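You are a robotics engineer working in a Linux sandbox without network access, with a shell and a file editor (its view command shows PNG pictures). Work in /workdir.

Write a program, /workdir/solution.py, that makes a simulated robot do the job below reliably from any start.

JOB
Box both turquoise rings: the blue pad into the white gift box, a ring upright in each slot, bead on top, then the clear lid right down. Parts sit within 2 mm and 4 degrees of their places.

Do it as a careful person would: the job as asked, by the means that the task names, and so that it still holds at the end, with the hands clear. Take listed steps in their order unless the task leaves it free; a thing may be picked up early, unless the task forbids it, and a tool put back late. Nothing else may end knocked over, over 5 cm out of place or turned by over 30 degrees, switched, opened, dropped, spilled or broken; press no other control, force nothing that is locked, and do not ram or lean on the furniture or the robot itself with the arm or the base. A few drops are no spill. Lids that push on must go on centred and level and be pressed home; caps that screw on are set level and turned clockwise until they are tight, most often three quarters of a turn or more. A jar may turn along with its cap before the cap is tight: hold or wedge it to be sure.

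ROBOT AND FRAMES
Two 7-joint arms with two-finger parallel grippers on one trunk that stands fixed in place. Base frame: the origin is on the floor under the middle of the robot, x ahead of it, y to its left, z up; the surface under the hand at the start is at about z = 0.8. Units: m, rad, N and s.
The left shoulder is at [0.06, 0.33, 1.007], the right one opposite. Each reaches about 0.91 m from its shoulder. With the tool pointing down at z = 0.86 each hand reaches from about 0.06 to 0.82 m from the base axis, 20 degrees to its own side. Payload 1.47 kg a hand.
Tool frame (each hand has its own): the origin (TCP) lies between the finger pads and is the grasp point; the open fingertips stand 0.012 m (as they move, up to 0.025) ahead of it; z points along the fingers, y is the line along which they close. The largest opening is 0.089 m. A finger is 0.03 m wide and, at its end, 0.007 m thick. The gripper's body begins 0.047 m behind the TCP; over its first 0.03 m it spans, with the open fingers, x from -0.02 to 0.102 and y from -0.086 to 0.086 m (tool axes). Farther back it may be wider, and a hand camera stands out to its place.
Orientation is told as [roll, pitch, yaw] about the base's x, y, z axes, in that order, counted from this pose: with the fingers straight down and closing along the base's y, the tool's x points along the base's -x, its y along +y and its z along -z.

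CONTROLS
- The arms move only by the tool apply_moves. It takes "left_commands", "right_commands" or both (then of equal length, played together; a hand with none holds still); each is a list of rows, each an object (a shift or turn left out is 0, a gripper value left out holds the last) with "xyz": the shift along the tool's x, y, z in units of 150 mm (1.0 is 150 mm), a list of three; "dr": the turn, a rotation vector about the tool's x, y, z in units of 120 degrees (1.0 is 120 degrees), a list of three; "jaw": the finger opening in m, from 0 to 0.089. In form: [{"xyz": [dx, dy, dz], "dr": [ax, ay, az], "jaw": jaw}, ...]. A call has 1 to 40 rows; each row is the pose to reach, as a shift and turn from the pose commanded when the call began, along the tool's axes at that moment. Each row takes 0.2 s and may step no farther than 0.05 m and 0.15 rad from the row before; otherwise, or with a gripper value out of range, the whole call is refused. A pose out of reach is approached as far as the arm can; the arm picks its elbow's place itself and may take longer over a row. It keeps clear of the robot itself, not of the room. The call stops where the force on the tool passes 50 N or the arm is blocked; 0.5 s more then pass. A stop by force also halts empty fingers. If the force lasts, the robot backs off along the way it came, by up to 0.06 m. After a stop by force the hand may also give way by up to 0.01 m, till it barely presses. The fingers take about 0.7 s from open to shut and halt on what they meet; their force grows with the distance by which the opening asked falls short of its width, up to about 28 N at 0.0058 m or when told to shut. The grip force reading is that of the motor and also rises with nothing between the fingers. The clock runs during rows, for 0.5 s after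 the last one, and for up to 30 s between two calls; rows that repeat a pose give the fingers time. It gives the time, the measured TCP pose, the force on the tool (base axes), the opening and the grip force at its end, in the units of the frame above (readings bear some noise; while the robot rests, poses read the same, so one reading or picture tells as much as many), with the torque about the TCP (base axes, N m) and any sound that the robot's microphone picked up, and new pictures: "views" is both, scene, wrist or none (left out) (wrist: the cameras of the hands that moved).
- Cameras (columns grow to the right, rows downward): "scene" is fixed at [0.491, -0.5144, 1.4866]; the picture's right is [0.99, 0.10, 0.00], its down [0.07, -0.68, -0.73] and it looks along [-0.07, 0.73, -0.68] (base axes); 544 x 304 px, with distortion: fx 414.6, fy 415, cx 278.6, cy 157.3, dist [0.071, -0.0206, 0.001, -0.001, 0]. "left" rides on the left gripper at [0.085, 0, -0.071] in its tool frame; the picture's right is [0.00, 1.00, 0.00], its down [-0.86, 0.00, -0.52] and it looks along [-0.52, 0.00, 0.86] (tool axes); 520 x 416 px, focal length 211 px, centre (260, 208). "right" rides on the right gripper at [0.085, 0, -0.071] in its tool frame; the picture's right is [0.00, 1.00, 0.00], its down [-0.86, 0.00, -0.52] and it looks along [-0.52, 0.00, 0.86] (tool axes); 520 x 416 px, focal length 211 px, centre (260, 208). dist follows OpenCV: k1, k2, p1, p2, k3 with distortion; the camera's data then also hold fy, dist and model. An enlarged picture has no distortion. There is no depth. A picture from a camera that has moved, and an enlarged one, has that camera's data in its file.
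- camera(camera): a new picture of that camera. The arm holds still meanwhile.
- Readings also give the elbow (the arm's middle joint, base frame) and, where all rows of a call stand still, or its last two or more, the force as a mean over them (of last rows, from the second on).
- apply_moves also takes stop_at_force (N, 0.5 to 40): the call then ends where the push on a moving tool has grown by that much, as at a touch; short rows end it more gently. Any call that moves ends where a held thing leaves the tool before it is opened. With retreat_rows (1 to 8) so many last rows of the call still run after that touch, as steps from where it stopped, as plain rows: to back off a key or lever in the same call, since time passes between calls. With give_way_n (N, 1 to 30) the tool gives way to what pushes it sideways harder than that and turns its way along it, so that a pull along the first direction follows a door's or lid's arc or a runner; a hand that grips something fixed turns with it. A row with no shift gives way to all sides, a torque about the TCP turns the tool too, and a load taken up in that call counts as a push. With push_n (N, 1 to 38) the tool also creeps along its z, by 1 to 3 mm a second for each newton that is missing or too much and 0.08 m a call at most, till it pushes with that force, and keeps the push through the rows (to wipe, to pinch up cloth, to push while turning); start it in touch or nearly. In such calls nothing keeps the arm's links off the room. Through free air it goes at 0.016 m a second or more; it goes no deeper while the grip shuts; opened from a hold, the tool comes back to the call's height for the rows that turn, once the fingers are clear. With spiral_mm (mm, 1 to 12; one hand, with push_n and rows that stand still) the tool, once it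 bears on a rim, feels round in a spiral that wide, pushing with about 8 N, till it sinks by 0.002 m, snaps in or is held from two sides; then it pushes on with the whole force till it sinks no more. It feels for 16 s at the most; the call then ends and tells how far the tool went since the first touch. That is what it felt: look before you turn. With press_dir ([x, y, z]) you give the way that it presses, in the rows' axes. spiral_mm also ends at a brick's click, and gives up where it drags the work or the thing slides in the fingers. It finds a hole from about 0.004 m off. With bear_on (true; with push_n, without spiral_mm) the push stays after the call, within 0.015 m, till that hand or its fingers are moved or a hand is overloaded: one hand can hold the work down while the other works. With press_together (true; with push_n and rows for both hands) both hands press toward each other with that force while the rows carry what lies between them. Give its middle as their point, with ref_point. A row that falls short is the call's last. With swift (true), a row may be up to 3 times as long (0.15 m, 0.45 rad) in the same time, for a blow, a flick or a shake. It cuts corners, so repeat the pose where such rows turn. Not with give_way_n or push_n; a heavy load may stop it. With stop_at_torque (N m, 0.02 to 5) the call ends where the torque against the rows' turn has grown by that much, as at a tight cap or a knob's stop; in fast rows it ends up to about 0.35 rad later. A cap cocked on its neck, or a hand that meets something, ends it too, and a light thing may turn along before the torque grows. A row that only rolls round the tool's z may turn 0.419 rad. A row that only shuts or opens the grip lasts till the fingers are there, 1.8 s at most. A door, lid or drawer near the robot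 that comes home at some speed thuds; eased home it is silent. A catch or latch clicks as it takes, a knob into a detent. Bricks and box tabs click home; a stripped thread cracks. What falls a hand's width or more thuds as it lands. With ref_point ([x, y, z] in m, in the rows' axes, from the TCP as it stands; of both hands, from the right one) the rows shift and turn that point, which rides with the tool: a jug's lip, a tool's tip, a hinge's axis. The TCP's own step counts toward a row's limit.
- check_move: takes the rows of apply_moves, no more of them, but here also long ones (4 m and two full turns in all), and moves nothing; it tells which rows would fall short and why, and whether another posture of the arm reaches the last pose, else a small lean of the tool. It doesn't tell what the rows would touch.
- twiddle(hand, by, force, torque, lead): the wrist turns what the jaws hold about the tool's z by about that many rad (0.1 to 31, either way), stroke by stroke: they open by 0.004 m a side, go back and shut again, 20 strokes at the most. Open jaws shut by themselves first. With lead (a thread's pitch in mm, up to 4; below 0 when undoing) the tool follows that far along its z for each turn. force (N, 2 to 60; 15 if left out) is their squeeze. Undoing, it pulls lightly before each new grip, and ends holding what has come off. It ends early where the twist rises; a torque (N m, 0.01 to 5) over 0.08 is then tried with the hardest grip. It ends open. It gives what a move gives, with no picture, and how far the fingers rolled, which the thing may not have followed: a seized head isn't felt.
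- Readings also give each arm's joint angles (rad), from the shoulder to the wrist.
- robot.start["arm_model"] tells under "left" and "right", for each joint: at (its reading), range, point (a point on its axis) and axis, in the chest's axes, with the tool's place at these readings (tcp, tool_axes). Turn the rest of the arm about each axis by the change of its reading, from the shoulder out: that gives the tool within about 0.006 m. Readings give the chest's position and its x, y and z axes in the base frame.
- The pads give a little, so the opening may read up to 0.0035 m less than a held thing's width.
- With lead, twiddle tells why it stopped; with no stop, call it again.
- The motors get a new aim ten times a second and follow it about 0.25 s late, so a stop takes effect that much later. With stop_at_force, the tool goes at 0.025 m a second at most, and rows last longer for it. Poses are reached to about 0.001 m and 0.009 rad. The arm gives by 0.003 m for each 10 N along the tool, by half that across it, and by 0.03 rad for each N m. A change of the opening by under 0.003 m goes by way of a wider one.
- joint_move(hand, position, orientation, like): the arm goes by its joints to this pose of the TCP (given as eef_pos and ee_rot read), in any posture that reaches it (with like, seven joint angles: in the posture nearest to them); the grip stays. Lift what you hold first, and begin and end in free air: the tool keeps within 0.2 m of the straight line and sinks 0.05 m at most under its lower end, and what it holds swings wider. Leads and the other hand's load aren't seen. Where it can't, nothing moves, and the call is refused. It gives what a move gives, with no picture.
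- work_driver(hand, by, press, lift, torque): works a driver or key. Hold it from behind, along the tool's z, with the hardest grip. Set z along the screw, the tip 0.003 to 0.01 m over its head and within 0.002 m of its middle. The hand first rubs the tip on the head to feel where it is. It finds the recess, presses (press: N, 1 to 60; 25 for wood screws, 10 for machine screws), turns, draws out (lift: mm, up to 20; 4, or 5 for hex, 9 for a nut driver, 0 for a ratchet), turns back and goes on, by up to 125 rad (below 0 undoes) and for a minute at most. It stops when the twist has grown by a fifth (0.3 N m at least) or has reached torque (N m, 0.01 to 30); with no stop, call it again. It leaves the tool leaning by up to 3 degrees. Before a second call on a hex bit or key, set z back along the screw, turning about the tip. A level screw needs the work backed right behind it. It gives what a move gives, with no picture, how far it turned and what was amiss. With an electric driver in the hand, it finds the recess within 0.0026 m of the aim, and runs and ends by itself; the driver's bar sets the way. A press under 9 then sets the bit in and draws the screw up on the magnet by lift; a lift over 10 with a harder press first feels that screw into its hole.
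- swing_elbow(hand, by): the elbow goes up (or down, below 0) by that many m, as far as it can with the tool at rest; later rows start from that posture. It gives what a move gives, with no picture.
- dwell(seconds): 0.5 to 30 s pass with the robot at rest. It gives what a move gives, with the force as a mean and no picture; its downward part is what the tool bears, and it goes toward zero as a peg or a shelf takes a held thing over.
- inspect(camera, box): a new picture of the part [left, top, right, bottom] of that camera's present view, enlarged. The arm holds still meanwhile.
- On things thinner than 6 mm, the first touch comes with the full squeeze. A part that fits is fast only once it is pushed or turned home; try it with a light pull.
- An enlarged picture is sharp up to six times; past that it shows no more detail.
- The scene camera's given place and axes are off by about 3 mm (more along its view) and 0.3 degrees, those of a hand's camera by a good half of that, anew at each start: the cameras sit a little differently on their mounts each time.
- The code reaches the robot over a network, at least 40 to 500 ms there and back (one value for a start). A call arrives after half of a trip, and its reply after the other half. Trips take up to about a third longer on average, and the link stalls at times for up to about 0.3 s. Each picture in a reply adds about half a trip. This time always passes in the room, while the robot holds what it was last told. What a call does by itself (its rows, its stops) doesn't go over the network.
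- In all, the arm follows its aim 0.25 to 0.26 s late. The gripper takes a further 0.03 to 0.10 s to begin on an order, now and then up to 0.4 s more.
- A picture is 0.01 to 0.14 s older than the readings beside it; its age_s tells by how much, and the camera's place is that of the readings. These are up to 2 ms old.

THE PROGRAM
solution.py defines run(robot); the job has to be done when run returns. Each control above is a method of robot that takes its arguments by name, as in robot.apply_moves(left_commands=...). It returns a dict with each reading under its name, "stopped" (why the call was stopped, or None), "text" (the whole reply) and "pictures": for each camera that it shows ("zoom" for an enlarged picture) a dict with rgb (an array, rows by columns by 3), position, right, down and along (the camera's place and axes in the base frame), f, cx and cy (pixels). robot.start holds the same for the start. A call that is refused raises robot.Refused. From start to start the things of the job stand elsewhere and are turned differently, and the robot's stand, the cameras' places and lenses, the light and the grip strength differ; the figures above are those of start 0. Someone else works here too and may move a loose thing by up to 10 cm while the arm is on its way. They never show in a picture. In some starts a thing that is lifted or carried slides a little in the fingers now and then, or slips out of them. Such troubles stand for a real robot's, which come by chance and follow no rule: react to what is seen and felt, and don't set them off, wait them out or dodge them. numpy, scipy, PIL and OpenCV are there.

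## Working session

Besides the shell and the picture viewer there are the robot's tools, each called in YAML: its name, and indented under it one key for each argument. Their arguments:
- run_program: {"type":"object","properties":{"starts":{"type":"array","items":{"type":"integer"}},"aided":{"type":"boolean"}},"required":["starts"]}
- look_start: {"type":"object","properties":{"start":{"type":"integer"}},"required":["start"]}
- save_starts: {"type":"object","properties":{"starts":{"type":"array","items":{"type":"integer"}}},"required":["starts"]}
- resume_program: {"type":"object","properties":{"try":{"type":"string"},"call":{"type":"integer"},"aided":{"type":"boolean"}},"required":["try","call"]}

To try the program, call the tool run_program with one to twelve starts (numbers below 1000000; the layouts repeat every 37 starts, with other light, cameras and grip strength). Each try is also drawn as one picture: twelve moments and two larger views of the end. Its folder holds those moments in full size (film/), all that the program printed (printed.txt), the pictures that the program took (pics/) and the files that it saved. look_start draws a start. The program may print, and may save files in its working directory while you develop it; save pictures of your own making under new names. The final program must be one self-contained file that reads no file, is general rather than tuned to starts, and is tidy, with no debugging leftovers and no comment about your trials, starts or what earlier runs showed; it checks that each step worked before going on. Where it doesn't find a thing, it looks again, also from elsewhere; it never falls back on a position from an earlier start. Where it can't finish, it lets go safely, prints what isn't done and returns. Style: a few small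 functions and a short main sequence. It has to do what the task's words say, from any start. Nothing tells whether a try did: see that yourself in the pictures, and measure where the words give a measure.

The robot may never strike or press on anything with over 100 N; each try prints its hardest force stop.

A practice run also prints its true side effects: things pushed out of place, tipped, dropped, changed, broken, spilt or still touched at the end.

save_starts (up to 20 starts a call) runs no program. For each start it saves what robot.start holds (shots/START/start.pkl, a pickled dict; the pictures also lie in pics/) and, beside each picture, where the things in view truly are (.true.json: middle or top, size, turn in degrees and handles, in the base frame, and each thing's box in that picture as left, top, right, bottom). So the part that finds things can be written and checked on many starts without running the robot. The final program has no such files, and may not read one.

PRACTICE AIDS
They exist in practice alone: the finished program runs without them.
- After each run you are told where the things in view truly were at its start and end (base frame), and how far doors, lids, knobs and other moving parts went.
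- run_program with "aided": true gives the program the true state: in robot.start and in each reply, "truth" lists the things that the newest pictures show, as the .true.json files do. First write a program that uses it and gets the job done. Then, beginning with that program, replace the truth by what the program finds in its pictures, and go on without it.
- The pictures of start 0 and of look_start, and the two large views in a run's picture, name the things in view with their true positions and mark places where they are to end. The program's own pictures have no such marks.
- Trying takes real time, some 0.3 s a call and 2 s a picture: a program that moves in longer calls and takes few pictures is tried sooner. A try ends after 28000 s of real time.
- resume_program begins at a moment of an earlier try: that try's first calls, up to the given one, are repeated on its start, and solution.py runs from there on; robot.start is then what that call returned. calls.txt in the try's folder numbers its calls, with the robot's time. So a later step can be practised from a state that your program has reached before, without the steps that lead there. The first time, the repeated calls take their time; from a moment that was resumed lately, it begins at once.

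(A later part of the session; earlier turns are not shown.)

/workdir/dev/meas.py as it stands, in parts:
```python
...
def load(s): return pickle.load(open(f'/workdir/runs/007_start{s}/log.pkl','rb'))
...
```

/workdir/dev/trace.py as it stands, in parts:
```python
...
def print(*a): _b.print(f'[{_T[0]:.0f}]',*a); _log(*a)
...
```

View /workdir/view/a.png

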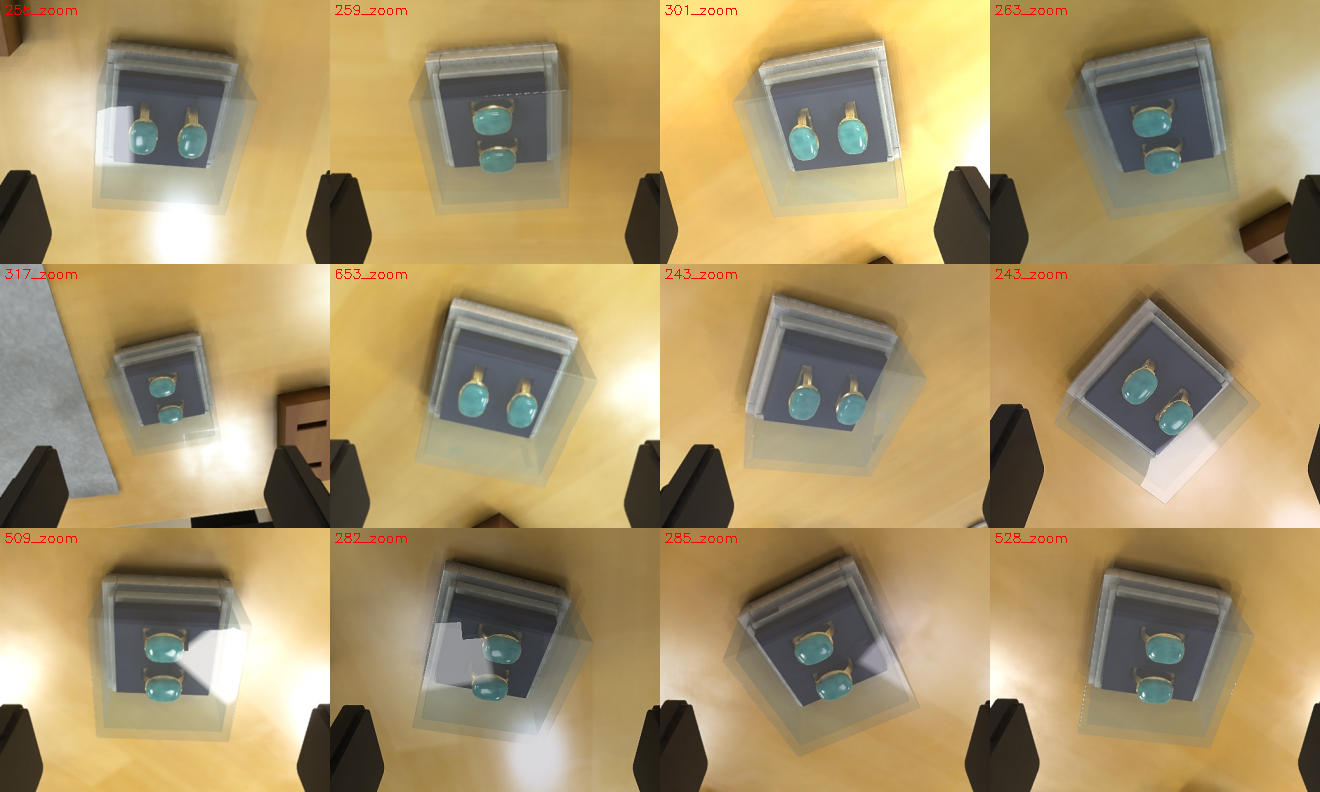

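View /workdir/runs/049_start756/film.png

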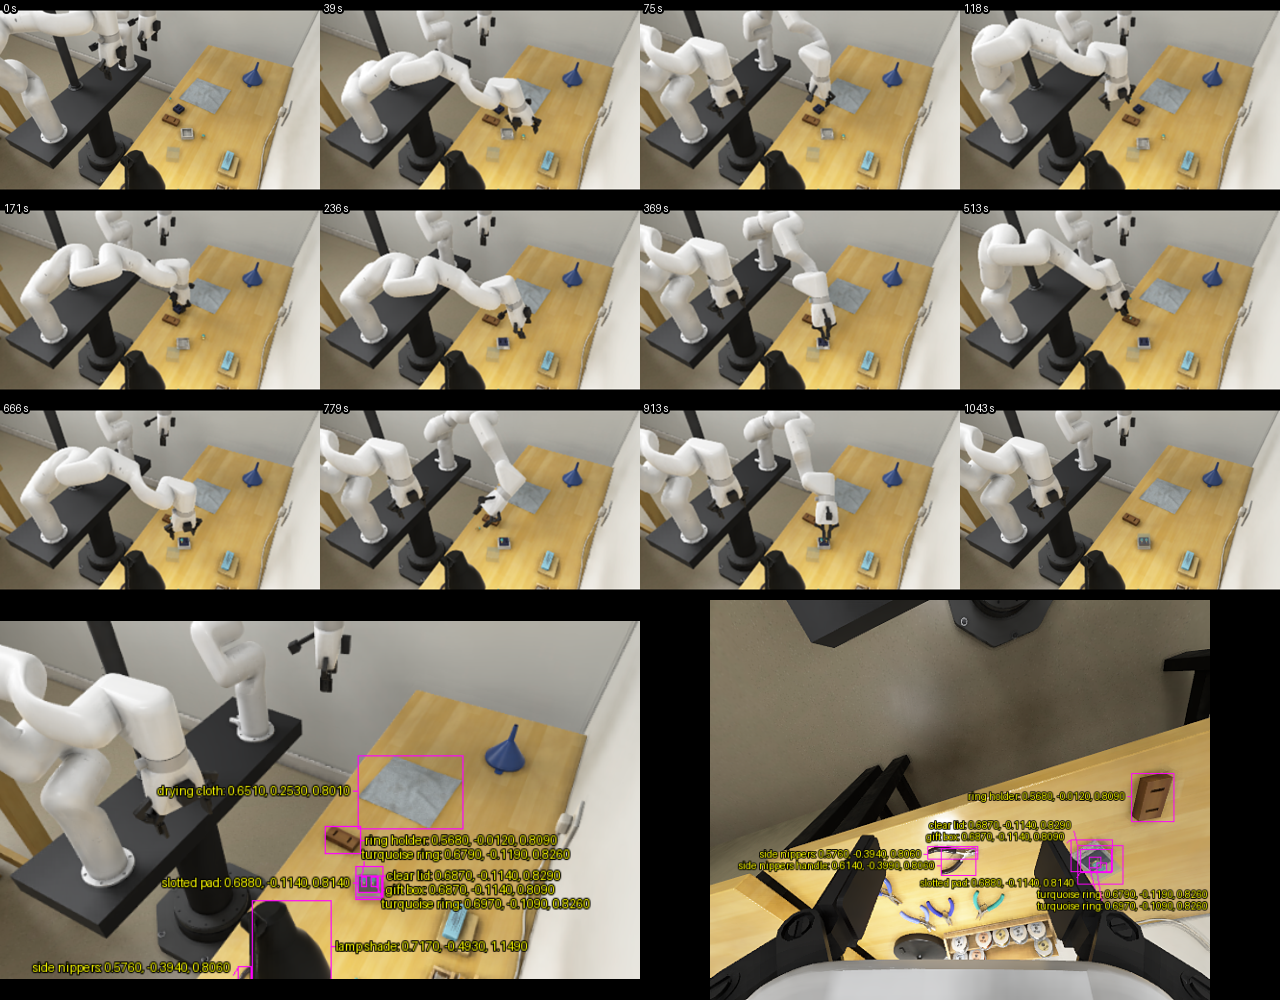

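```bash
cd /workdir && ls runs/049_start756/pics | sort -V | tr '\n' ' ' | cut -c1-3000; echo; awk '$2>70 && $2<125' runs/049_start756/calls.txt | tr '\n' ';'; echo; cat dev/mont.py; f=$(ls runs/049_start756/pics/*.json 2>/dev/null | head -1); echo $f; [ -n "$f" ] && cat $f
```

```text
000_left.json 000_left.png 000_right.json 000_right.png 000_scene.json 000_scene.png 011_zoom.json 011_zoom.png 013_zoom.json 013_zoom.png 018_right.json 018_right.png 019_zoom.json 019_zoom.png 020_zoom.json 020_zoom.png 021_zoom.json 021_zoom.png 022_zoom.json 022_zoom.png 023_zoom.json 023_zoom.png 024_zoom.json 024_zoom.png 026_zoom.json 026_zoom.png 027_zoom.json 027_zoom.png 028_zoom.json 028_zoom.png 029_zoom.json 029_zoom.png 030_zoom.json 030_zoom.png 035_zoom.json 035_zoom.png 040_zoom.json 040_zoom.png 051_zoom.json 051_zoom.png 054_zoom.json 054_zoom.png 058_zoom.json 058_zoom.png 064_zoom.json 064_zoom.png 069_zoom.json 069_zoom.png 074_zoom.json 074_zoom.png 084_zoom.json 084_zoom.png 089_zoom.json 089_zoom.png 094_zoom.json 094_zoom.png 100_right.json 100_right.png 101_zoom.json 101_zoom.png 113_zoom.json 113_zoom.png 118_zoom.json 118_zoom.png 131_zoom.json 131_zoom.png 146_zoom.json 146_zoom.png 147_zoom.json 147_zoom.png 166_zoom.json 166_zoom.png 171_zoom.json 171_zoom.png 177_zoom.json 177_zoom.png 188_zoom.json 188_zoom.png 189_zoom.json 189_zoom.png 205_zoom.json 205_zoom.png 209_zoom.json 209_zoom.png 219_zoom.json 219_zoom.png 232_zoom.json 232_zoom.png 233_zoom.json 233_zoom.png 242_zoom.json 242_zoom.png 243_zoom.json 243_zoom.png 253_zoom.json 253_zoom.png 254_zoom.json 254_zoom.png 265_zoom.json 265_zoom.png 266_zoom.json 266_zoom.png 281_zoom.json 281_zoom.png 282_zoom.json 282_zoom.png 308_zoom.json 308_zoom.png 313_zoom.json 313_zoom.png 318_zoom.json 318_zoom.png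 333_zoom.json 333_zoom.png 334_zoom.json 334_zoom.png 349_right.json 349_right.png 350_zoom.json 350_zoom.png 351_zoom.json 351_zoom.png 356_zoom.json 356_zoom.png 361_zoom.json 361_zoom.png 366_zoom.json 366_zoom.png 370_zoom.json 370_zoom.png 379_zoom.json 379_zoom.png 384_zoom.json 384_zoom.png 392_zoom.json 392_zoom.png 396_zoom.json 396_zoom.png 401_zoom.json 401_zoom.png 423_zoom.json 423_zoom.png 424_zoom.json 424_zoom.png 443_zoom.json 443_zoom.png 447_zoom.json 447_zoom.png 457_zoom.json 457_zoom.png 477_zoom.json 477_zoom.png 494_zoom.json 494_zoom.png 498_zoom.json 498_zoom.png 508_zoom.json 508_zoom.png 524_zoom.json 524_zoom.png 525_zoom.json 525_zoom.png 538_zoom.json 538_zoom.png 539_zoom.json 539_zoom.png 553_zoom.json 553_zoom.png 558_zoom.json 558_zoom.png 563_zoom.json 563_zoom.png 575_zoom.json 575_zoom.png 576_zoom.json 576_zoom.png 594_zoom.json 594_zoom.png 599_zoom.json 599_zoom.png 603_zoom.json 603_zoom.png 607_zoom.json 607_zoom.png 612_zoom.json 612_zoom.png 617_zoom.json 617_zoom.png 622_zoom.json 622_zoom.png 634_zoom.json 634_zoom.png 635_zoom.json 635_zoom.png 649_zoom.json 649_zoom.png 653_zoom.json 653_zoom.png 

51 70.1 s apply_moves;52 71.2 s swing_elbow;53 71.5 s inspect;54 73.3 s swing_elbow;55 75.1 s apply_moves;56 76.2 s swing_elbow;57 76.6 s inspect;58 77.8 s swing_elbow;59 81.7 s apply_moves;60 82.9 s swing_elbow;61 83.2 s inspect;62 85.1 s swing_elbow;63 88.7 s apply_moves;64 90.0 s swing_elbow;65 91.4 s apply_moves;66 92.6 s swing_elbow;67 96.8 s apply_moves;68 97.9 s swing_elbow;69 98.2 s inspect;70 99.5 s swing_elbow;71 103.4 s apply_moves;72 104.7 s swing_elbow;73 105.0 s inspect;74 106.5 s swing_elbow;75 110.3 s apply_moves;76 111.6 s swing_elbow;77 111.9 s inspect;78 113.4 s swing_elbow;79 118.2 s apply_moves;80 120.4 s apply_moves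;81 121.5 s swing_elbow;82 121.8 s camera;83 122.5 s inspect;84 123.9 s swing_elbow;
import sys,cv2,numpy as np
def mont(files,out,cols=3,w=None):
    ims=[]
    for f in files:
        im=cv2.imread(f) if isinstance(f,str) else f
        if w: im=cv2.resize(im,(w,int(im.shape[0]*w/im.shape[1])),interpolation=cv2.INTER_AREA if w<im.shape[1] else cv2.INTER_CUBIC)
        if isinstance(f,str): cv2.putText(im,f.split('/')[-1][:-4],(4,14),0,0.45,(0,0,255),1)
        ims.append(im)
    H=max(i.shape[0] for i in ims);W=max(i.shape[1] for i in ims)
    rows=(len(ims)+cols-1)//cols
    M=np.zeros((H*rows,W*cols,3),np.uint8)
    for k,i in enumerate(ims): M[k//cols*H:k//cols*H+i.shape[0],k%cols*W:k%cols*W+i.shape[1]]=i
    cv2.imwrite(out,M)
if __name__=='__main__':
    mont(sys.argv[4:],sys.argv[1],int(sys.argv[2]),int(sys.argv[3]) or None)
runs/049_start756/pics/000_left.json
{"position": [0.2871, 0.1243, 1.1907], "right": [-0.0002, 1.0, -0.0005], "down": [0.8557, 0.0004, 0.5175], "along": [0.5175, -0.0003, -0.8557], "f": 210.6, "cx": 260.0, "cy": 208.0, "age_s": 0.046}
```

```bash
cd /workdir && sed -n 1130,1625p solution.py
```

```text
    return [Grasp(frame @ turn(z=face) @ turn(y=lean) @ DOWN
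                  @ shift(x=side * aside, z=depth - fingertip(width)), width, cost + extra)
            for face, lean, (depth, aside, extra) in product(faces, leans, bites)
            for side in ((1, -1) if aside else (0,))]


def clearance(tool, opening, points):
    """The distance from the fingers to the nearest of these points; below 0 inside."""
    local = moved(inv(tool), points[norm(points - tool[:3, 3], axis=1) < 85])
    return min(np.maximum(low - local, local - high).max(1).min(initial=20)
               for low, high in finger_solids(opening))


def ring_grasps():
    """The bead by its sides, or by its ends where the band stays free; else the whole ring."""
    bead = shift(*RING.bead)
    grasps = grasps_at(bead, (0, 180), 11, range(-50, 51, 5),
                       [(5, 0, 0), (3.5, 0, 3), (5, 9, 3), (3.5, 9, 6)])
    grasps += grasps_at(bead, (0, 180), 11, [*range(-90, -54, 5), *range(55, 91, 5)],
                        [(5, 0, 0), (3.5, 0, 3), (3.5, 10, 8), (2.2, 10, 20)], 30)
    ends = grasps_at(bead, (90, 270), 15, range(-110, 111, 5), [
        (4.5, 0, 0), (3.5, 0, 3), (4.5, 8, 1), (4, 11, 3), (3.4, 12, 5), (3, 12.5, 9)], 18)
    for skew in (-10, 0, 10):
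        ends += grasps_at(bead @ turn(y=skew), (90, 270), 15, range(-40, 41, 10),
                          [(3, 0, 0), (2, 0, 15)], 30 + abs(skew))
    for skew in (-15, 15):
        grasps += grasps_at(bead @ turn(x=skew), (0, 180), 11, range(-30, 31, 5),
                            [(3, 0, 0), (2.2, 0, 6)], 35)
    band = np.vstack([RING.band(60)[0] * [1.06, 0, 1.06] + [0, y, 0] for y in (-1.5, 1.5)])
    grasps += [grasp for grasp in ends if clearance(grasp.hold, 15.4, band) > 0]
    leans = [side * lean for side in (1, -1) for lean in (81, 91, 130, 135, 140, 145, 180)]
    grasps += grasps_at(np.eye(4), (90, 270), 19.6, leans, [
        (5, 0, 0), (3, 0, 2), (3, 5, 3), (3, 10, 4), (2, 0, 20), (1, 0, 30), (0, 0, 45)], 12)
    leans = [side * lean for side in (1, -1) for lean in (51, 61, 71, 101, 111, 155, 165, 195, 205)]
    grasps += grasps_at(np.eye(4), (90, 270), 19.6, leans, [(5, 0, 0), (3, 6, 3), (2, 12, 9)], 45)
    for slant, skew in product((81, -81), (-15, 0, 15)):
        frame = shift(z=2.8) @ turn(x=slant) @ turn(z=skew)
        grasps += grasps_at(frame, (0, 180), 25.5, [0],
                            [(3.4, 0, 0), (3.4, 10, 2), (2, 0, 25)], 20 + abs(skew))
        grasps += grasps_at(frame, (0, 180), 25.5, (-24, -12, 12, 24),
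                            [(2.4, 12, 0), (1.6, 12, 5)], 50 + abs(skew))
    return grasps


def block_grasps(shape, width, bites):
    """A block's sides from above, and from all round to turn it over."""
    top, middle = shift(z=shape.height), shift(*shape.middle)
    return (grasps_at(top, SQUARE, width, range(-48, 49, 4), bites)
            + grasps_at(middle, SQUARE, width, range(-180, 180, 5), [(-1, 0, 20), (-7, 0, 25)]))


SQUARE = (0, 90, 180, 270)
GRASPS = {
    PAD: block_grasps(PAD, 45, [(13, 0, 0), (10.5, 0, 8), (8, 0, 14), (5.5, 0, 18),
                                (5.5, 12, 25), (3.5, 12, 35)]),
    LID: block_grasps(LID, 58, [(15, 0, 0), (8, 0, 14)]),
    RING: ring_grasps(),
}
HOLDS = {shape: np.array([grasp.hold for grasp in grasps]) for shape, grasps in GRASPS.items()}


def strain(arm, pose, shape):
    """How awkward each grasp of a part in this pose is for an arm; endless where out of range."""
    tools = pose @ HOLDS[shape]
    twist, lean = arm.twist(tools), np.degrees(np.arccos(np.clip(-tools[:, 2, 2], -1, 1)))
    stretch = np.maximum(arm.stretch(tools), arm.stretch(shift(z=45) @ tools))
    cost = 0.2 * lean + 0.3 * np.maximum(0, stretch - STRETCH + 30) + 0.015 * abs(twist - 100)
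    fine = (stretch < STRETCH) & (5 < twist) & (twist < 290) & (lowest(tools, BODY) > CLEAR - 10)
    return np.where(fine, cost, np.inf)


def staleness(bench, pose, shape):
    """The cost of each grasp of a part in this pose for being like those that came to nothing."""
    tools = pose @ HOLDS[shape]
    cost = np.zeros(len(tools))
    for flop in bench.flops:
        step = inv(flop) @ tools
        similar = (norm(step[:, :3, 3], axis=1) < 30) & (abs(step[:, 1, 1]) > 0.9)
        cost += similar * np.where(step[:, 2, 2] > 0.93, 20, 10)
    return np.where(cost < 45, cost, np.inf)


def room(tool, width, points, spares):
    """The cost of the tightness round a grasp, and the finger opening that suits it."""
    shut, options = clearance(tool, width, points), [(np.inf, None)]
    if lowest(tool, finger_corners(width)) > TABLE + 0.1 and shut > 0.3:
        for spare in spares:
            free = clearance(tool, width + spare, points)
            least = min(shut, free if spare > 4 else free + 2)    # barely open, it may brush a part
            if least > 0.3:
                cost = 3 * max(0, 3 - free) + 2 * max(0, 8 - spare) + 30 * max(0, 0.8 - least)
                options.append((cost, width + spare))
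    return min(options)


def obstacles(bench, part):
    return np.vstack([moved(other.pose, other.shape.skin) for other in bench.others(part)])


def place_of(seat):
    """Where a part is let go, in the base frame."""
    return shift(z=seat.drop) @ (levelled(seat.host.pose) if seat.host else np.eye(4)) @ seat.pose


def routes(bench, part, start, seats, spares=(12, 8, 5)):
    """The ways to take a part from a pose to one of these seats, cheapest first."""
    points, grasps, queue = obstacles(bench, part), GRASPS[part.shape], []
    pick = cache(lambda k: room(start @ grasps[k].hold, grasps[k].width, points, spares))
    for a, arm in enumerate(bench.arms):
        first = strain(arm, start, part.shape) + staleness(bench, start, part.shape)
        for s, seat in enumerate(seats):
            costs = first + strain(arm, place_of(seat), part.shape) + seat.cost
            queue += [(costs[k] + grasps[k].cost, False, a, s, k)
                      for k in np.flatnonzero(costs < np.inf)]
    heapify(queue)
    while queue:
        cost, whole, a, s, k = heappop(queue)    # whole: the cost includes the fingers' room
        tight, opening = pick(k)
        if whole:
            yield Route(cost, part, bench.arms[a], grasps[k], opening, seats[s])
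        elif opening:
            tight += room(place_of(seats[s]) @ grasps[k].hold, grasps[k].width, points, (8, 3.5))[0]
            if tight < np.inf:
                heappush(queue, (cost + tight, True, a, s, k))


def rolled_in(ring, seat):
    """Whether a ring is in a seat's slot already, but has rolled over in it."""
    step = inv(place_of(seat)) @ ring.pose
    return norm(step[:2, 3]) < 3 and step[2, 3] < 2 and step[1, 1] > 0.95 and tilt(step) > 20


def slots(bench, ring, host, offset):
    """The seats in the slots of the pad or the holder that no other ring takes."""
    other = bench.rings[ring is bench.rings[0]]
    height = host.shape.height - SLOT_DEPTH + 9.9
    seats = [Seat(host, shift(y=y, z=height) @ turn(z=yaw), SLOT_DEPTH, drop, 3 * drop)
             for y, yaw, drop in product((offset, -offset), (0, 180), (0, 2.5, 5.5))]
    return [seat._replace(cost=seat.cost - 30 * rolled_in(ring, seat)) for seat in seats
            if other.pose is None or norm(other.middle - place_of(seat)[:3, 3]) > 14]


def holder_slots(bench, part):
    """The seats in the holder that a ring can be moved to."""
    if part.shape is not RING or bench.holder.pose is None:
        return []
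    return [seat._replace(cost=seat.cost + 20)
            for seat in slots(bench, part, bench.holder, HOLDER_SLOT)
            if norm(part.middle - place_of(seat)[:3, 3]) > 14 or rolled_in(part, seat)]


def seats_of(bench, part):
    """The places that the job has for a part; the pad is best turned so that rings go in easily."""
    box = bench.box
    if part.shape is RING:
        return slots(bench, part, bench.pad, PAD_SLOT)
    if part is bench.lid:
        return [Seat(box, shift(z=BOX_SHOULDER) @ turn(z=yaw), BOX_RIM - BOX_SHOULDER)
                for yaw in SQUARE]
    seats, extras = [], [grasp.cost for grasp in GRASPS[RING]]
    for yaw in SQUARE:
        ring = box.pose @ shift(z=22) @ turn(z=yaw)
        later = min(100, *((strain(arm, ring, RING) + extras).min() for arm in bench.arms))
        seats += [Seat(box, shift(z=BOX_FLOOR) @ turn(z=yaw), BOX_RIM - BOX_FLOOR, drop,
                       2 * later + drop / 2) for drop in (7, 11)]
    return seats


def free_spot(bench, part):
    """A place on bare table amid the parts."""
    points = obstacles(bench, None)
    x, y, _ = np.median([other.middle for other in bench.others(part)], axis=0)
    spots = np.array(list(product(range(-60, 91, 15), range(-120, 121, 15)))) + (min(x, 580), y)
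    rooms = np.array([norm(points[:, :2] - spot, axis=1).min() for spot in spots])
    fares = np.minimum(rooms, part.shape.radius + 35) - 0.1 * norm(spots - (540, 0), axis=1)
    return shift(*spots[fares.argmax()], TABLE)


def onward(bench, part, pose, goals):
    """The cost of the best way on from a pose to one of these seats."""
    return next((route.cost for route in routes(bench, part, pose, goals)), 200)


def ring_rests(bench, ring, goals):
    """Seats for a ring on bare table, best those with an easy way on to a goal."""
    spot, seats, lying = free_spot(bench, ring), [], tilt(ring.pose) > 55
    rests = [shift(z=3.5) @ turn(x=slant) for slant in (81, -81)] if lying else [shift(z=9.8)]
    for yaw, rest in product(range(0, 360, 30), rests):
        pose = spot @ turn(z=yaw) @ rest
        seats.append(Seat(None, pose, cost=onward(bench, ring, pose, goals)))
        if lying:    # from the edge of its bead a ring lies down by itself
            edge = shift(z=5.2) @ pose @ turn(x=24 * np.sign(pose[2, 1]))
            seats.append(Seat(None, edge, drop=2, cost=seats[-1].cost + 20))
    pose = shift(*-ring.pose[:3, 3]) @ ring.pose    # a last resort: put down as it is
    pose = shift(z=-lowest(pose, RING.skin)) @ pose
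    return seats + [Seat(None, spot @ turn(z=yaw) @ pose, drop=1, cost=300) for yaw in SQUARE]


def block_rests(bench, block, goals):
    """Seats for a block on bare table: upright, or other rests as steps to that. Let go at a
    slant it settles by itself."""
    spot, seats = free_spot(bench, block), []
    for slants in (0, 24, 36), (90, 100), (180,):
        goals = list(goals) + seats[::3]
        for yaw in range(0, 360, 30):
            poses = [turn(z=yaw) @ turn(x=slant) @ turn(z=face) @ shift(*-block.shape.middle)
                     for face, slant in product(SQUARE, slants)]
            poses = [spot @ shift(z=-lowest(pose, block.shape.corners)) @ pose for pose in poses]
            later = onward(bench, block, poses[0], goals) + slants[0]
            seats += [Seat(None, pose, cost=later + abs(tilt(pose) - slants[0])) for pose in poses]
    return seats


def ways(bench, part, seats):
    """Routes to these seats; then to places where the part can be taken anew; then routes that
    take a boxed ring out of its way; last of all tight ones."""
    holder = holder_slots(bench, part)
    yield from routes(bench, part, part.pose, seats)
    yield from routes(bench, part, part.pose, holder)
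    table = (ring_rests if part.shape is RING else block_rests)(bench, part, seats + holder)
    yield from routes(bench, part, part.pose, table)
    for ring in bench.rings:
        if part.shape is RING and ring.placed and ring.near(part, 45):
            yield from routes(bench, ring, ring.pose, holder_slots(bench, ring), (12, 8, 5, 3.5))
    yield from routes(bench, part, part.pose, seats + holder + table, (3.5,))


def choose(bench, part, seats):
    """The first route that the arm can follow."""
    refused = []
    for route in ways(bench, part, seats):
        ends = [pose @ route.grasp.hold for pose in (route.part.pose, place_of(route.seat))]
        if any(arm is route.arm and all(alike(*pair, 30, 4) for pair in zip(ends, poses))
               for arm, poses in refused):
            continue
        if bench.use(route.arm).reaches([shift(z=z) @ end for end in ends for z in (45, 0, 45)]):
            return route
        refused.append((route.arm, ends))
    raise Trouble(f"no way to take hold of the {part.name}")


# ---------------------------------------------------------------- taking and placing

# Where to aim, in the part's x and y, on one try after another when it meets the rim.
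RING_TRIES = [(0, y) for y in (0, 0, 1.2, -1.2, 2.6, -2.6)]
BLOCK_TRIES = [(0, 0)] * 3 + list(product((0.6, -0.6), repeat=2))


def check_place(bench, arm, part):
    """A last look from above the grasp: someone may have moved the part."""
    view = arm.look(part.middle, part.shape.radius + 8)
    if part.shape is RING:
        fit = refine(RING, part.pose, [view], (0.6, 0.6, 0.6, 0.3, 0.3, 0.3), bench.covers(part))
    else:
        fit = fit_block(part.shape, part.pose, [view], bench.covers(part))
    if fit.quality < GOOD or not alike(part.pose, fit.pose):
        raise Trouble(f"the {part.name} is not where it was")
    part.pose = fit.pose


def centred(part, tool):
    """A part's pose in the tool frame after the fingers have shut; a standing ring tips."""
    held = inv(tool) @ part.pose
    if part.shape is RING and tilt(part.pose) < 20:
        bead, foot = moved(held, [RING.bead, (0, 0, -9.8)])
        swing = np.degrees(np.cross(bead - foot, (0, -bead[1], 0))) / norm(bead - foot) ** 2
        return shift(*foot) @ turn(*swing) @ shift(*-foot) @ held
    return shift(y=-moved(held, part.shape.middle)[1]) @ held


def take(bench, route):
    part, arm, grasp = route.part, route.arm, route.grasp
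    arm.travel(part.pose @ grasp.hold, WIDE)
    check_place(bench, arm, part)
    goal, part.sure, part.placed = part.pose @ grasp.hold, False, False
    arm.move(arm.above(goal), route.opening)
    if arm.feel(shift(z=4) @ goal, step=2.5) > 2 or arm.feel(goal, 2.5) > 2:
        raise Trouble(f"the fingers did not get round the {part.name}")
    arm.settle(goal, 0.4 if part.shape is RING else 0.8)
    arm.grip(grasp.width - 5)
    if not arm.holds(grasp.width):
        raise Trouble(f"the fingers did not close on the {part.name}")
    arm.load = Load(part, centred(part, arm.pose), grasp.width, part.pose)


def oddness(slide):
    """How unlikely a movement of the load between the fingers is, as a loss of quality."""
    return abs(slide[:3, 3]) @ (0.02, 0.05, 0.005) + abs(turn_of(slide)) @ (0.005, 0.015, 0.005)


def check_load(arm):
    """Measure how the part sits in the fingers now: it may have slid down or swung."""
    part, held, width, _ = arm.load
    part.pose = arm.pose @ held
    view = arm.look(part.middle, part.shape.radius + 8)
    fit = refine(part.shape, part.pose, [view], (0.5,) * 6)
    if fit.quality < 0.8:
        spread = (1, 1, 1, *4 - 3 * abs(held[1, :3]))    # a swing is hard to see: expect little
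        pinch = shift(*moved(held, RING.bead if part.shape is RING else part.shape.middle))
        slides = [*product(range(0, 13, 2), (-7, 0, 7), [0], (-7, 0, 7)),
                  *product((0, 3, 6), [0], range(-24, 25, 6), [0]),
                  *product((0, 3), (-15, 0, 15), [0], (-15, 0, 15))]
        starts = [shift(z=-drop) @ arm.pose @ pinch @ turn(*swing) @ inv(pinch) @ held
                  for drop, *swing in slides]
        fits = [fit] + [refine(part.shape, start, [view], spread) for start in starts]
        fit = max(fits, key=lambda fit: fit.quality - oddness(inv(arm.pose) @ fit.pose @ inv(held)))
    if part.shape is RING and abs(held[1, 1]) > 0.8:
        fit = with_swing(fit, view)
    if fit.quality < 0.4 or not arm.holds(width):
        raise Trouble(f"the {part.name} has slipped")
    part.pose, arm.load = fit.pose, arm.load._replace(held=inv(arm.pose) @ fit.pose)


def check_host(bench, arm, host):
    """Whether the part that takes the load is still there; else follow it, with what is in it."""
    before, view = host.pose, arm.look(host.middle, host.shape.radius + 8)
    if bench.refit(host, [view]) and alike(before, host.pose):
        return True
    host.pose = before
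    riders = [(part, inv(before) @ part.pose) for part in bench.others(arm.load.part)
              if part.near(host, 28)]
    arm.travel(shift(z=40) @ arm.aim @ shift(x=-40))    # from here the fingers hide less
    for part, _ in riders:
        part.pose, part.sure = None, False
    found = bench.seek_block(host, arm, arm.look())
    if found is None:
        raise Trouble(f"the {host.name} is not where it was")
    for part, offset in riders:
        part.pose = host.shape.turned_like(found, before) @ offset
    return alike(before, host.pose)


def insert(arm, seat, aside=(0, 0)):
    """Lower the load into its seat, or a little aside of it; tells whether it went in."""
    goal, way_in = place_of(seat) @ shift(*aside) @ inv(arm.load.held), seat.depth - seat.drop
    rim = shift(z=way_in + 2) @ goal
    arm.move(arm.above(goal))
    if arm.feel(rim, step=2.5) > 2:
        return False
    arm.settle(rim, 0.35)
    return arm.feel(shift(z=-2) @ goal, step=0.5) < 4


def roll_upright(arm, seat):
    """Turn a ring about its own middle, so that the band stays in the slot."""
    start = arm.pose @ arm.load.held
    step = inv(start) @ shift(z=1) @ place_of(seat)
    poses = [start @ shift(*share * step[:3, 3]) @ turn(*share * turn_of(step)) @ inv(arm.load.held)
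             for share in np.linspace(0.05, 1, 20)]
    if not arm.play(poses + poses[-1:], stop_at_force=8):
        arm.settle(poses[-1], 0.4)


def release(bench, arm):
    (part, held, width, _), arm.load = arm.load, None
    part.pose = arm.pose @ held
    for ring in bench.rings:
        ring.sure = ring.sure and not ring.near(part, 60)
    arm.grip(room(arm.pose, width, obstacles(bench, part), (8, 3.5))[1] or width + 3.5)
    arm.move(arm.above(arm.aim), step=6)


def put(bench, route):
    part, arm, seat = route.part, route.arm, route.seat
    if part.shape is RING and seat.host and rolled_in(part, seat):
        roll_upright(arm, seat)
        return release(bench, arm)
    for aside in RING_TRIES if part.shape is RING else BLOCK_TRIES:
        arm.travel(place_of(seat) @ inv(arm.load.held))
        check_load(arm)
        if (seat.host is None or check_host(bench, arm, seat.host)) and insert(arm, seat, aside):
            if seat.host is bench.box and part is bench.lid:
                arm.feel(shift(z=-5) @ arm.aim, 8)
            return release(bench, arm)
    raise Trouble(f"the {part.name} would not go into its place")


def transfer(bench, part, seats):
    """Take a part to one of these seats, or a step toward that."""
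    route = choose(bench, part, seats)
    bench.flops.append(route.part.pose @ route.grasp.hold)
    take(bench, route)
    put(bench, route)
    bench.flops.pop()


def recover(bench):
    """Put back what is still held, free the hands, and trust no pose any more."""
    for arm in bench.arms:
        if arm.load and arm.holds(arm.load.width):
            seat = Seat(None, arm.load.origin, SLOT_DEPTH)
            try:
                arm.travel(seat.pose @ inv(arm.load.held))
                insert(arm, seat)
            finally:
                release(bench, arm)
        elif arm.load:
            part, arm.load = arm.load.part, None
            part.pose = None
            part.fell = None if part.shape is RING else np.r_[arm.pose[:2, 3], TABLE]
        if arm.above(arm.aim)[2, 3] > arm.aim[2, 3] + 2:
            arm.grip(arm.opening + 4)
            arm.move(arm.above(arm.aim), step=6)
    for part in bench.parts:
        part.sure = False
    bench.rings.reverse()    # one may be in the way of the other


# ---------------------------------------------------------------- the job

def seated(bench, part):
    """Whether a part was last seen in one of its seats; a ring is judged mainly by its bead."""
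    point, offsets, angles = np.zeros(3), (6, 6, 2), 3.5
    if part.shape is RING:
        point, offsets, angles = RING.bead, 1.5, (15, 10, 3.8)
    for seat in seats_of(bench, part):
        step = inv(levelled(seat.host.pose) @ seat.pose) @ part.pose
        if all(abs(moved(step, point) - point) < offsets) and all(abs(turn_of(step)) < angles):
            return True
    return False


def check(bench, part):
    """Whether a part is in its place; it gets a close look unless that is beyond doubt."""
    if not (part.sure and part.placed):
        bench.find(part)
        if not part.near(bench.box, 25):
            bench.find(bench.box)
        part.placed = seated(bench, part)
        part.fell = None if part.placed else part.fell
    return part.placed


def check_beads(bench):
    """Through the closed lid, the beads must still show over the slots."""
    lid, beads = bench.lid, []
    places = np.array([moved(lid.pose @ turn(z=yaw), (PAD_SLOT, 0, 23)) for yaw in SQUARE])
    for _ in bench.rings:
        bead, _ = locate_bead(lid.views, lid.middle, beads)
        beads += [] if bead is None else [bead]
    if bench.reopenings < 2 and any(norm(places - bead, axis=1).min() > 7 for bead in beads):
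        bench.reopenings += 1
        for ring in bench.rings:
            ring.placed = False


def advance(bench):
    """Do the next step of the job; tells whether all is done instead."""
    lid = bench.lid
    if any(part.pose is None for part in bench.parts if part is not bench.holder):
        bench.survey()
    if lid.fell is not None:
        bench.find(lid)
    contents = [bench.pad] + sorted(bench.rings, key=lambda ring: not ring.near(bench.box, 55))
    if lid.near(bench.box, 50) and check(bench, lid):
        check_beads(bench)
        if all(part.placed for part in contents):
            return True
    if lid.near(bench.box, 50):
        transfer(bench, lid, [])
        return False
    for part in contents + [lid]:
        if not check(bench, part):
            transfer(bench, part, seats_of(bench, part))
            break
    return False


def finish(bench):
    """Leave the hands empty and clear of the bench."""
    recover(bench)
    for arm in bench.arms:
        arm.travel(arm.rest, WIDE)


def run(robot):
    bench, troubles, troubled = Bench(robot), Counter(), False
    for _ in range(36):
        try:
            if troubled:
                recover(bench)
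            troubled = False
            if advance(bench):
                break
        except (Trouble, robot.Refused) as trouble:
            print("Trouble:", trouble)
            troubles[str(trouble)] += 1
            troubled = True
            if troubles[str(trouble)] > 7:
                break
    try:
        finish(bench)
    except (Trouble, robot.Refused) as trouble:
        print("The hands may not be clear:", trouble)
    undone = [part.name for part in (bench.pad, *bench.rings, bench.lid) if not part.placed]
    print("Not in place: " + ", ".join(undone) if undone else "Both rings are boxed.")
```

```bash
cd /workdir && python3 - <<'E'
import json,glob,re
for f in sorted(glob.glob('runs/049_start756/pics/*.json')):
    n=int(f.split('/')[-1][:3])
    if 30<n<150:
        print(f.split('/')[-1], json.load(open(f))['position'])
E
python3 dev/mont.py view/a.png 8 200 $(ls runs/049_start756/pics/*.png | sort -V | awk -F/ '{n=substr($NF,1,3)+0; if(n>=35 && n<=400) print}')
python3 dev/mont.py view/b.png 8 200 $(ls runs/049_start756/pics/*.png | sort -V | awk -F/ '{n=substr($NF,1,3)+0; if(n>400) print}')
```

```text
035_zoom.json [0.6537, -0.0483, 0.9153]
040_zoom.json [0.7296, 0.0377, 0.9534]
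051_zoom.json [0.4246, 0.1123, 1.0905]
054_zoom.json [0.4246, 0.1123, 1.0905]
058_zoom.json [0.4161, 0.1224, 0.9476]
064_zoom.json [0.4917, 0.0286, 0.9447]
069_zoom.json [0.5609, -0.0119, 0.9457]
074_zoom.json [0.4863, 0.082, 0.9459]
084_zoom.json [0.5849, -0.0633, 0.9403]
089_zoom.json [0.6665, 0.0265, 0.9495]
094_zoom.json [0.7563, -0.0521, 0.9542]
100_right.json [0.4239, -0.1119, 1.0911]
101_zoom.json [0.4239, -0.1119, 1.0911]
113_zoom.json [0.5855, -0.0809, 0.9078]
118_zoom.json [0.6378, -0.1806, 0.9546]
131_zoom.json [0.5936, 0.1536, 0.9423]
146_zoom.json [0.643, -0.0424, 0.9552]
147_zoom.json [0.6429, -0.0424, 0.9552]
```

View /workdir/view/a.png

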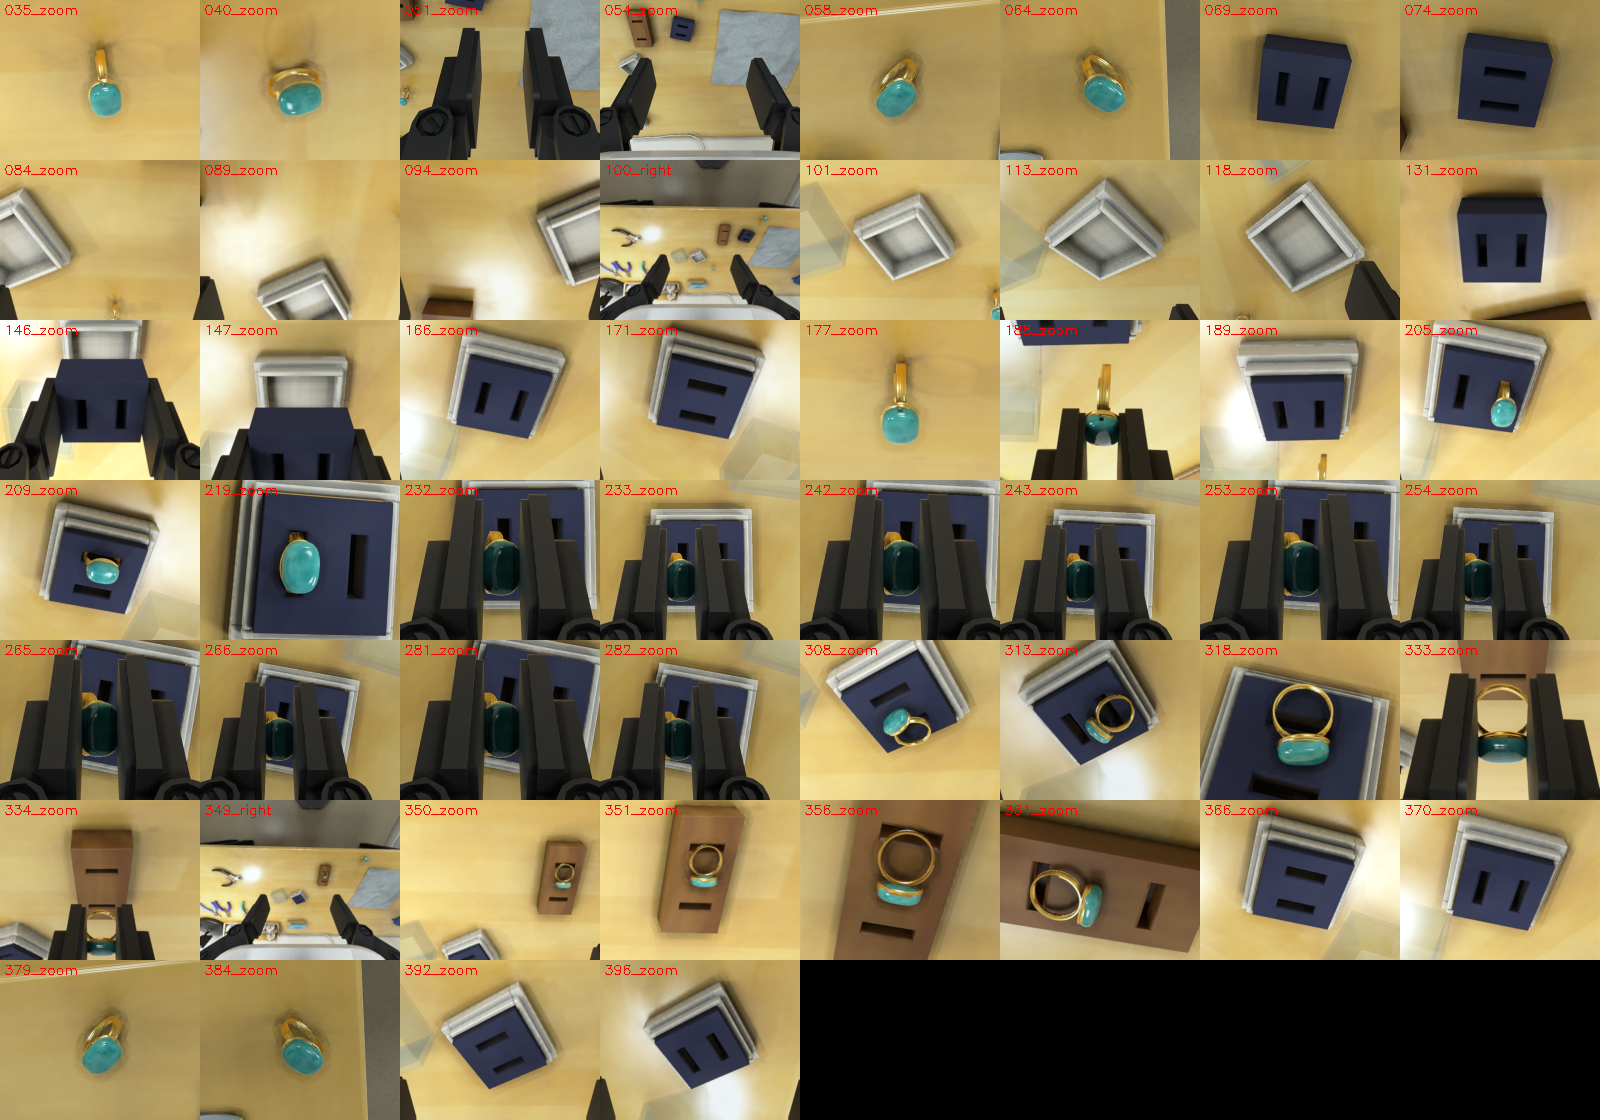

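View /workdir/view/b.png

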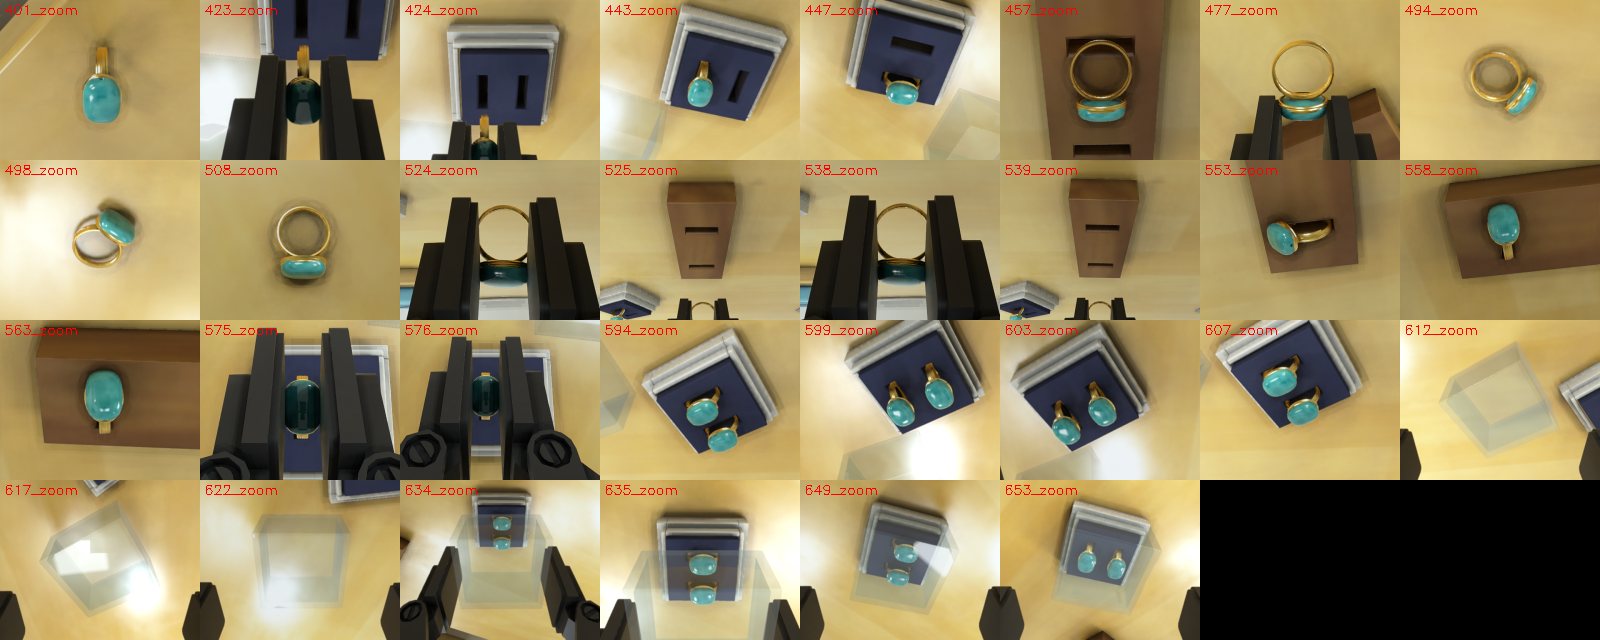

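```bash
cd /workdir && python3 dev/mont.py view/a.png 10 160 $(ls runs/049_start759/pics/*.png | sort -V | awk -F/ '{n=substr($NF,1,3)+0; if(n>=100) print}')
python3 dev/mont.py view/b.png 10 160 $(ls runs/049_start762/pics/*.png | sort -V | awk -F/ '{n=substr($NF,1,3)+0; if(n>=60) print}')
python3 dev/mont.py view/c.png 10 160 $(ls runs/049_start755/pics/*.png | sort -V | awk -F/ '{n=substr($NF,1,3)+0; if(n>=200) print}')
```

```text
(no output)
```

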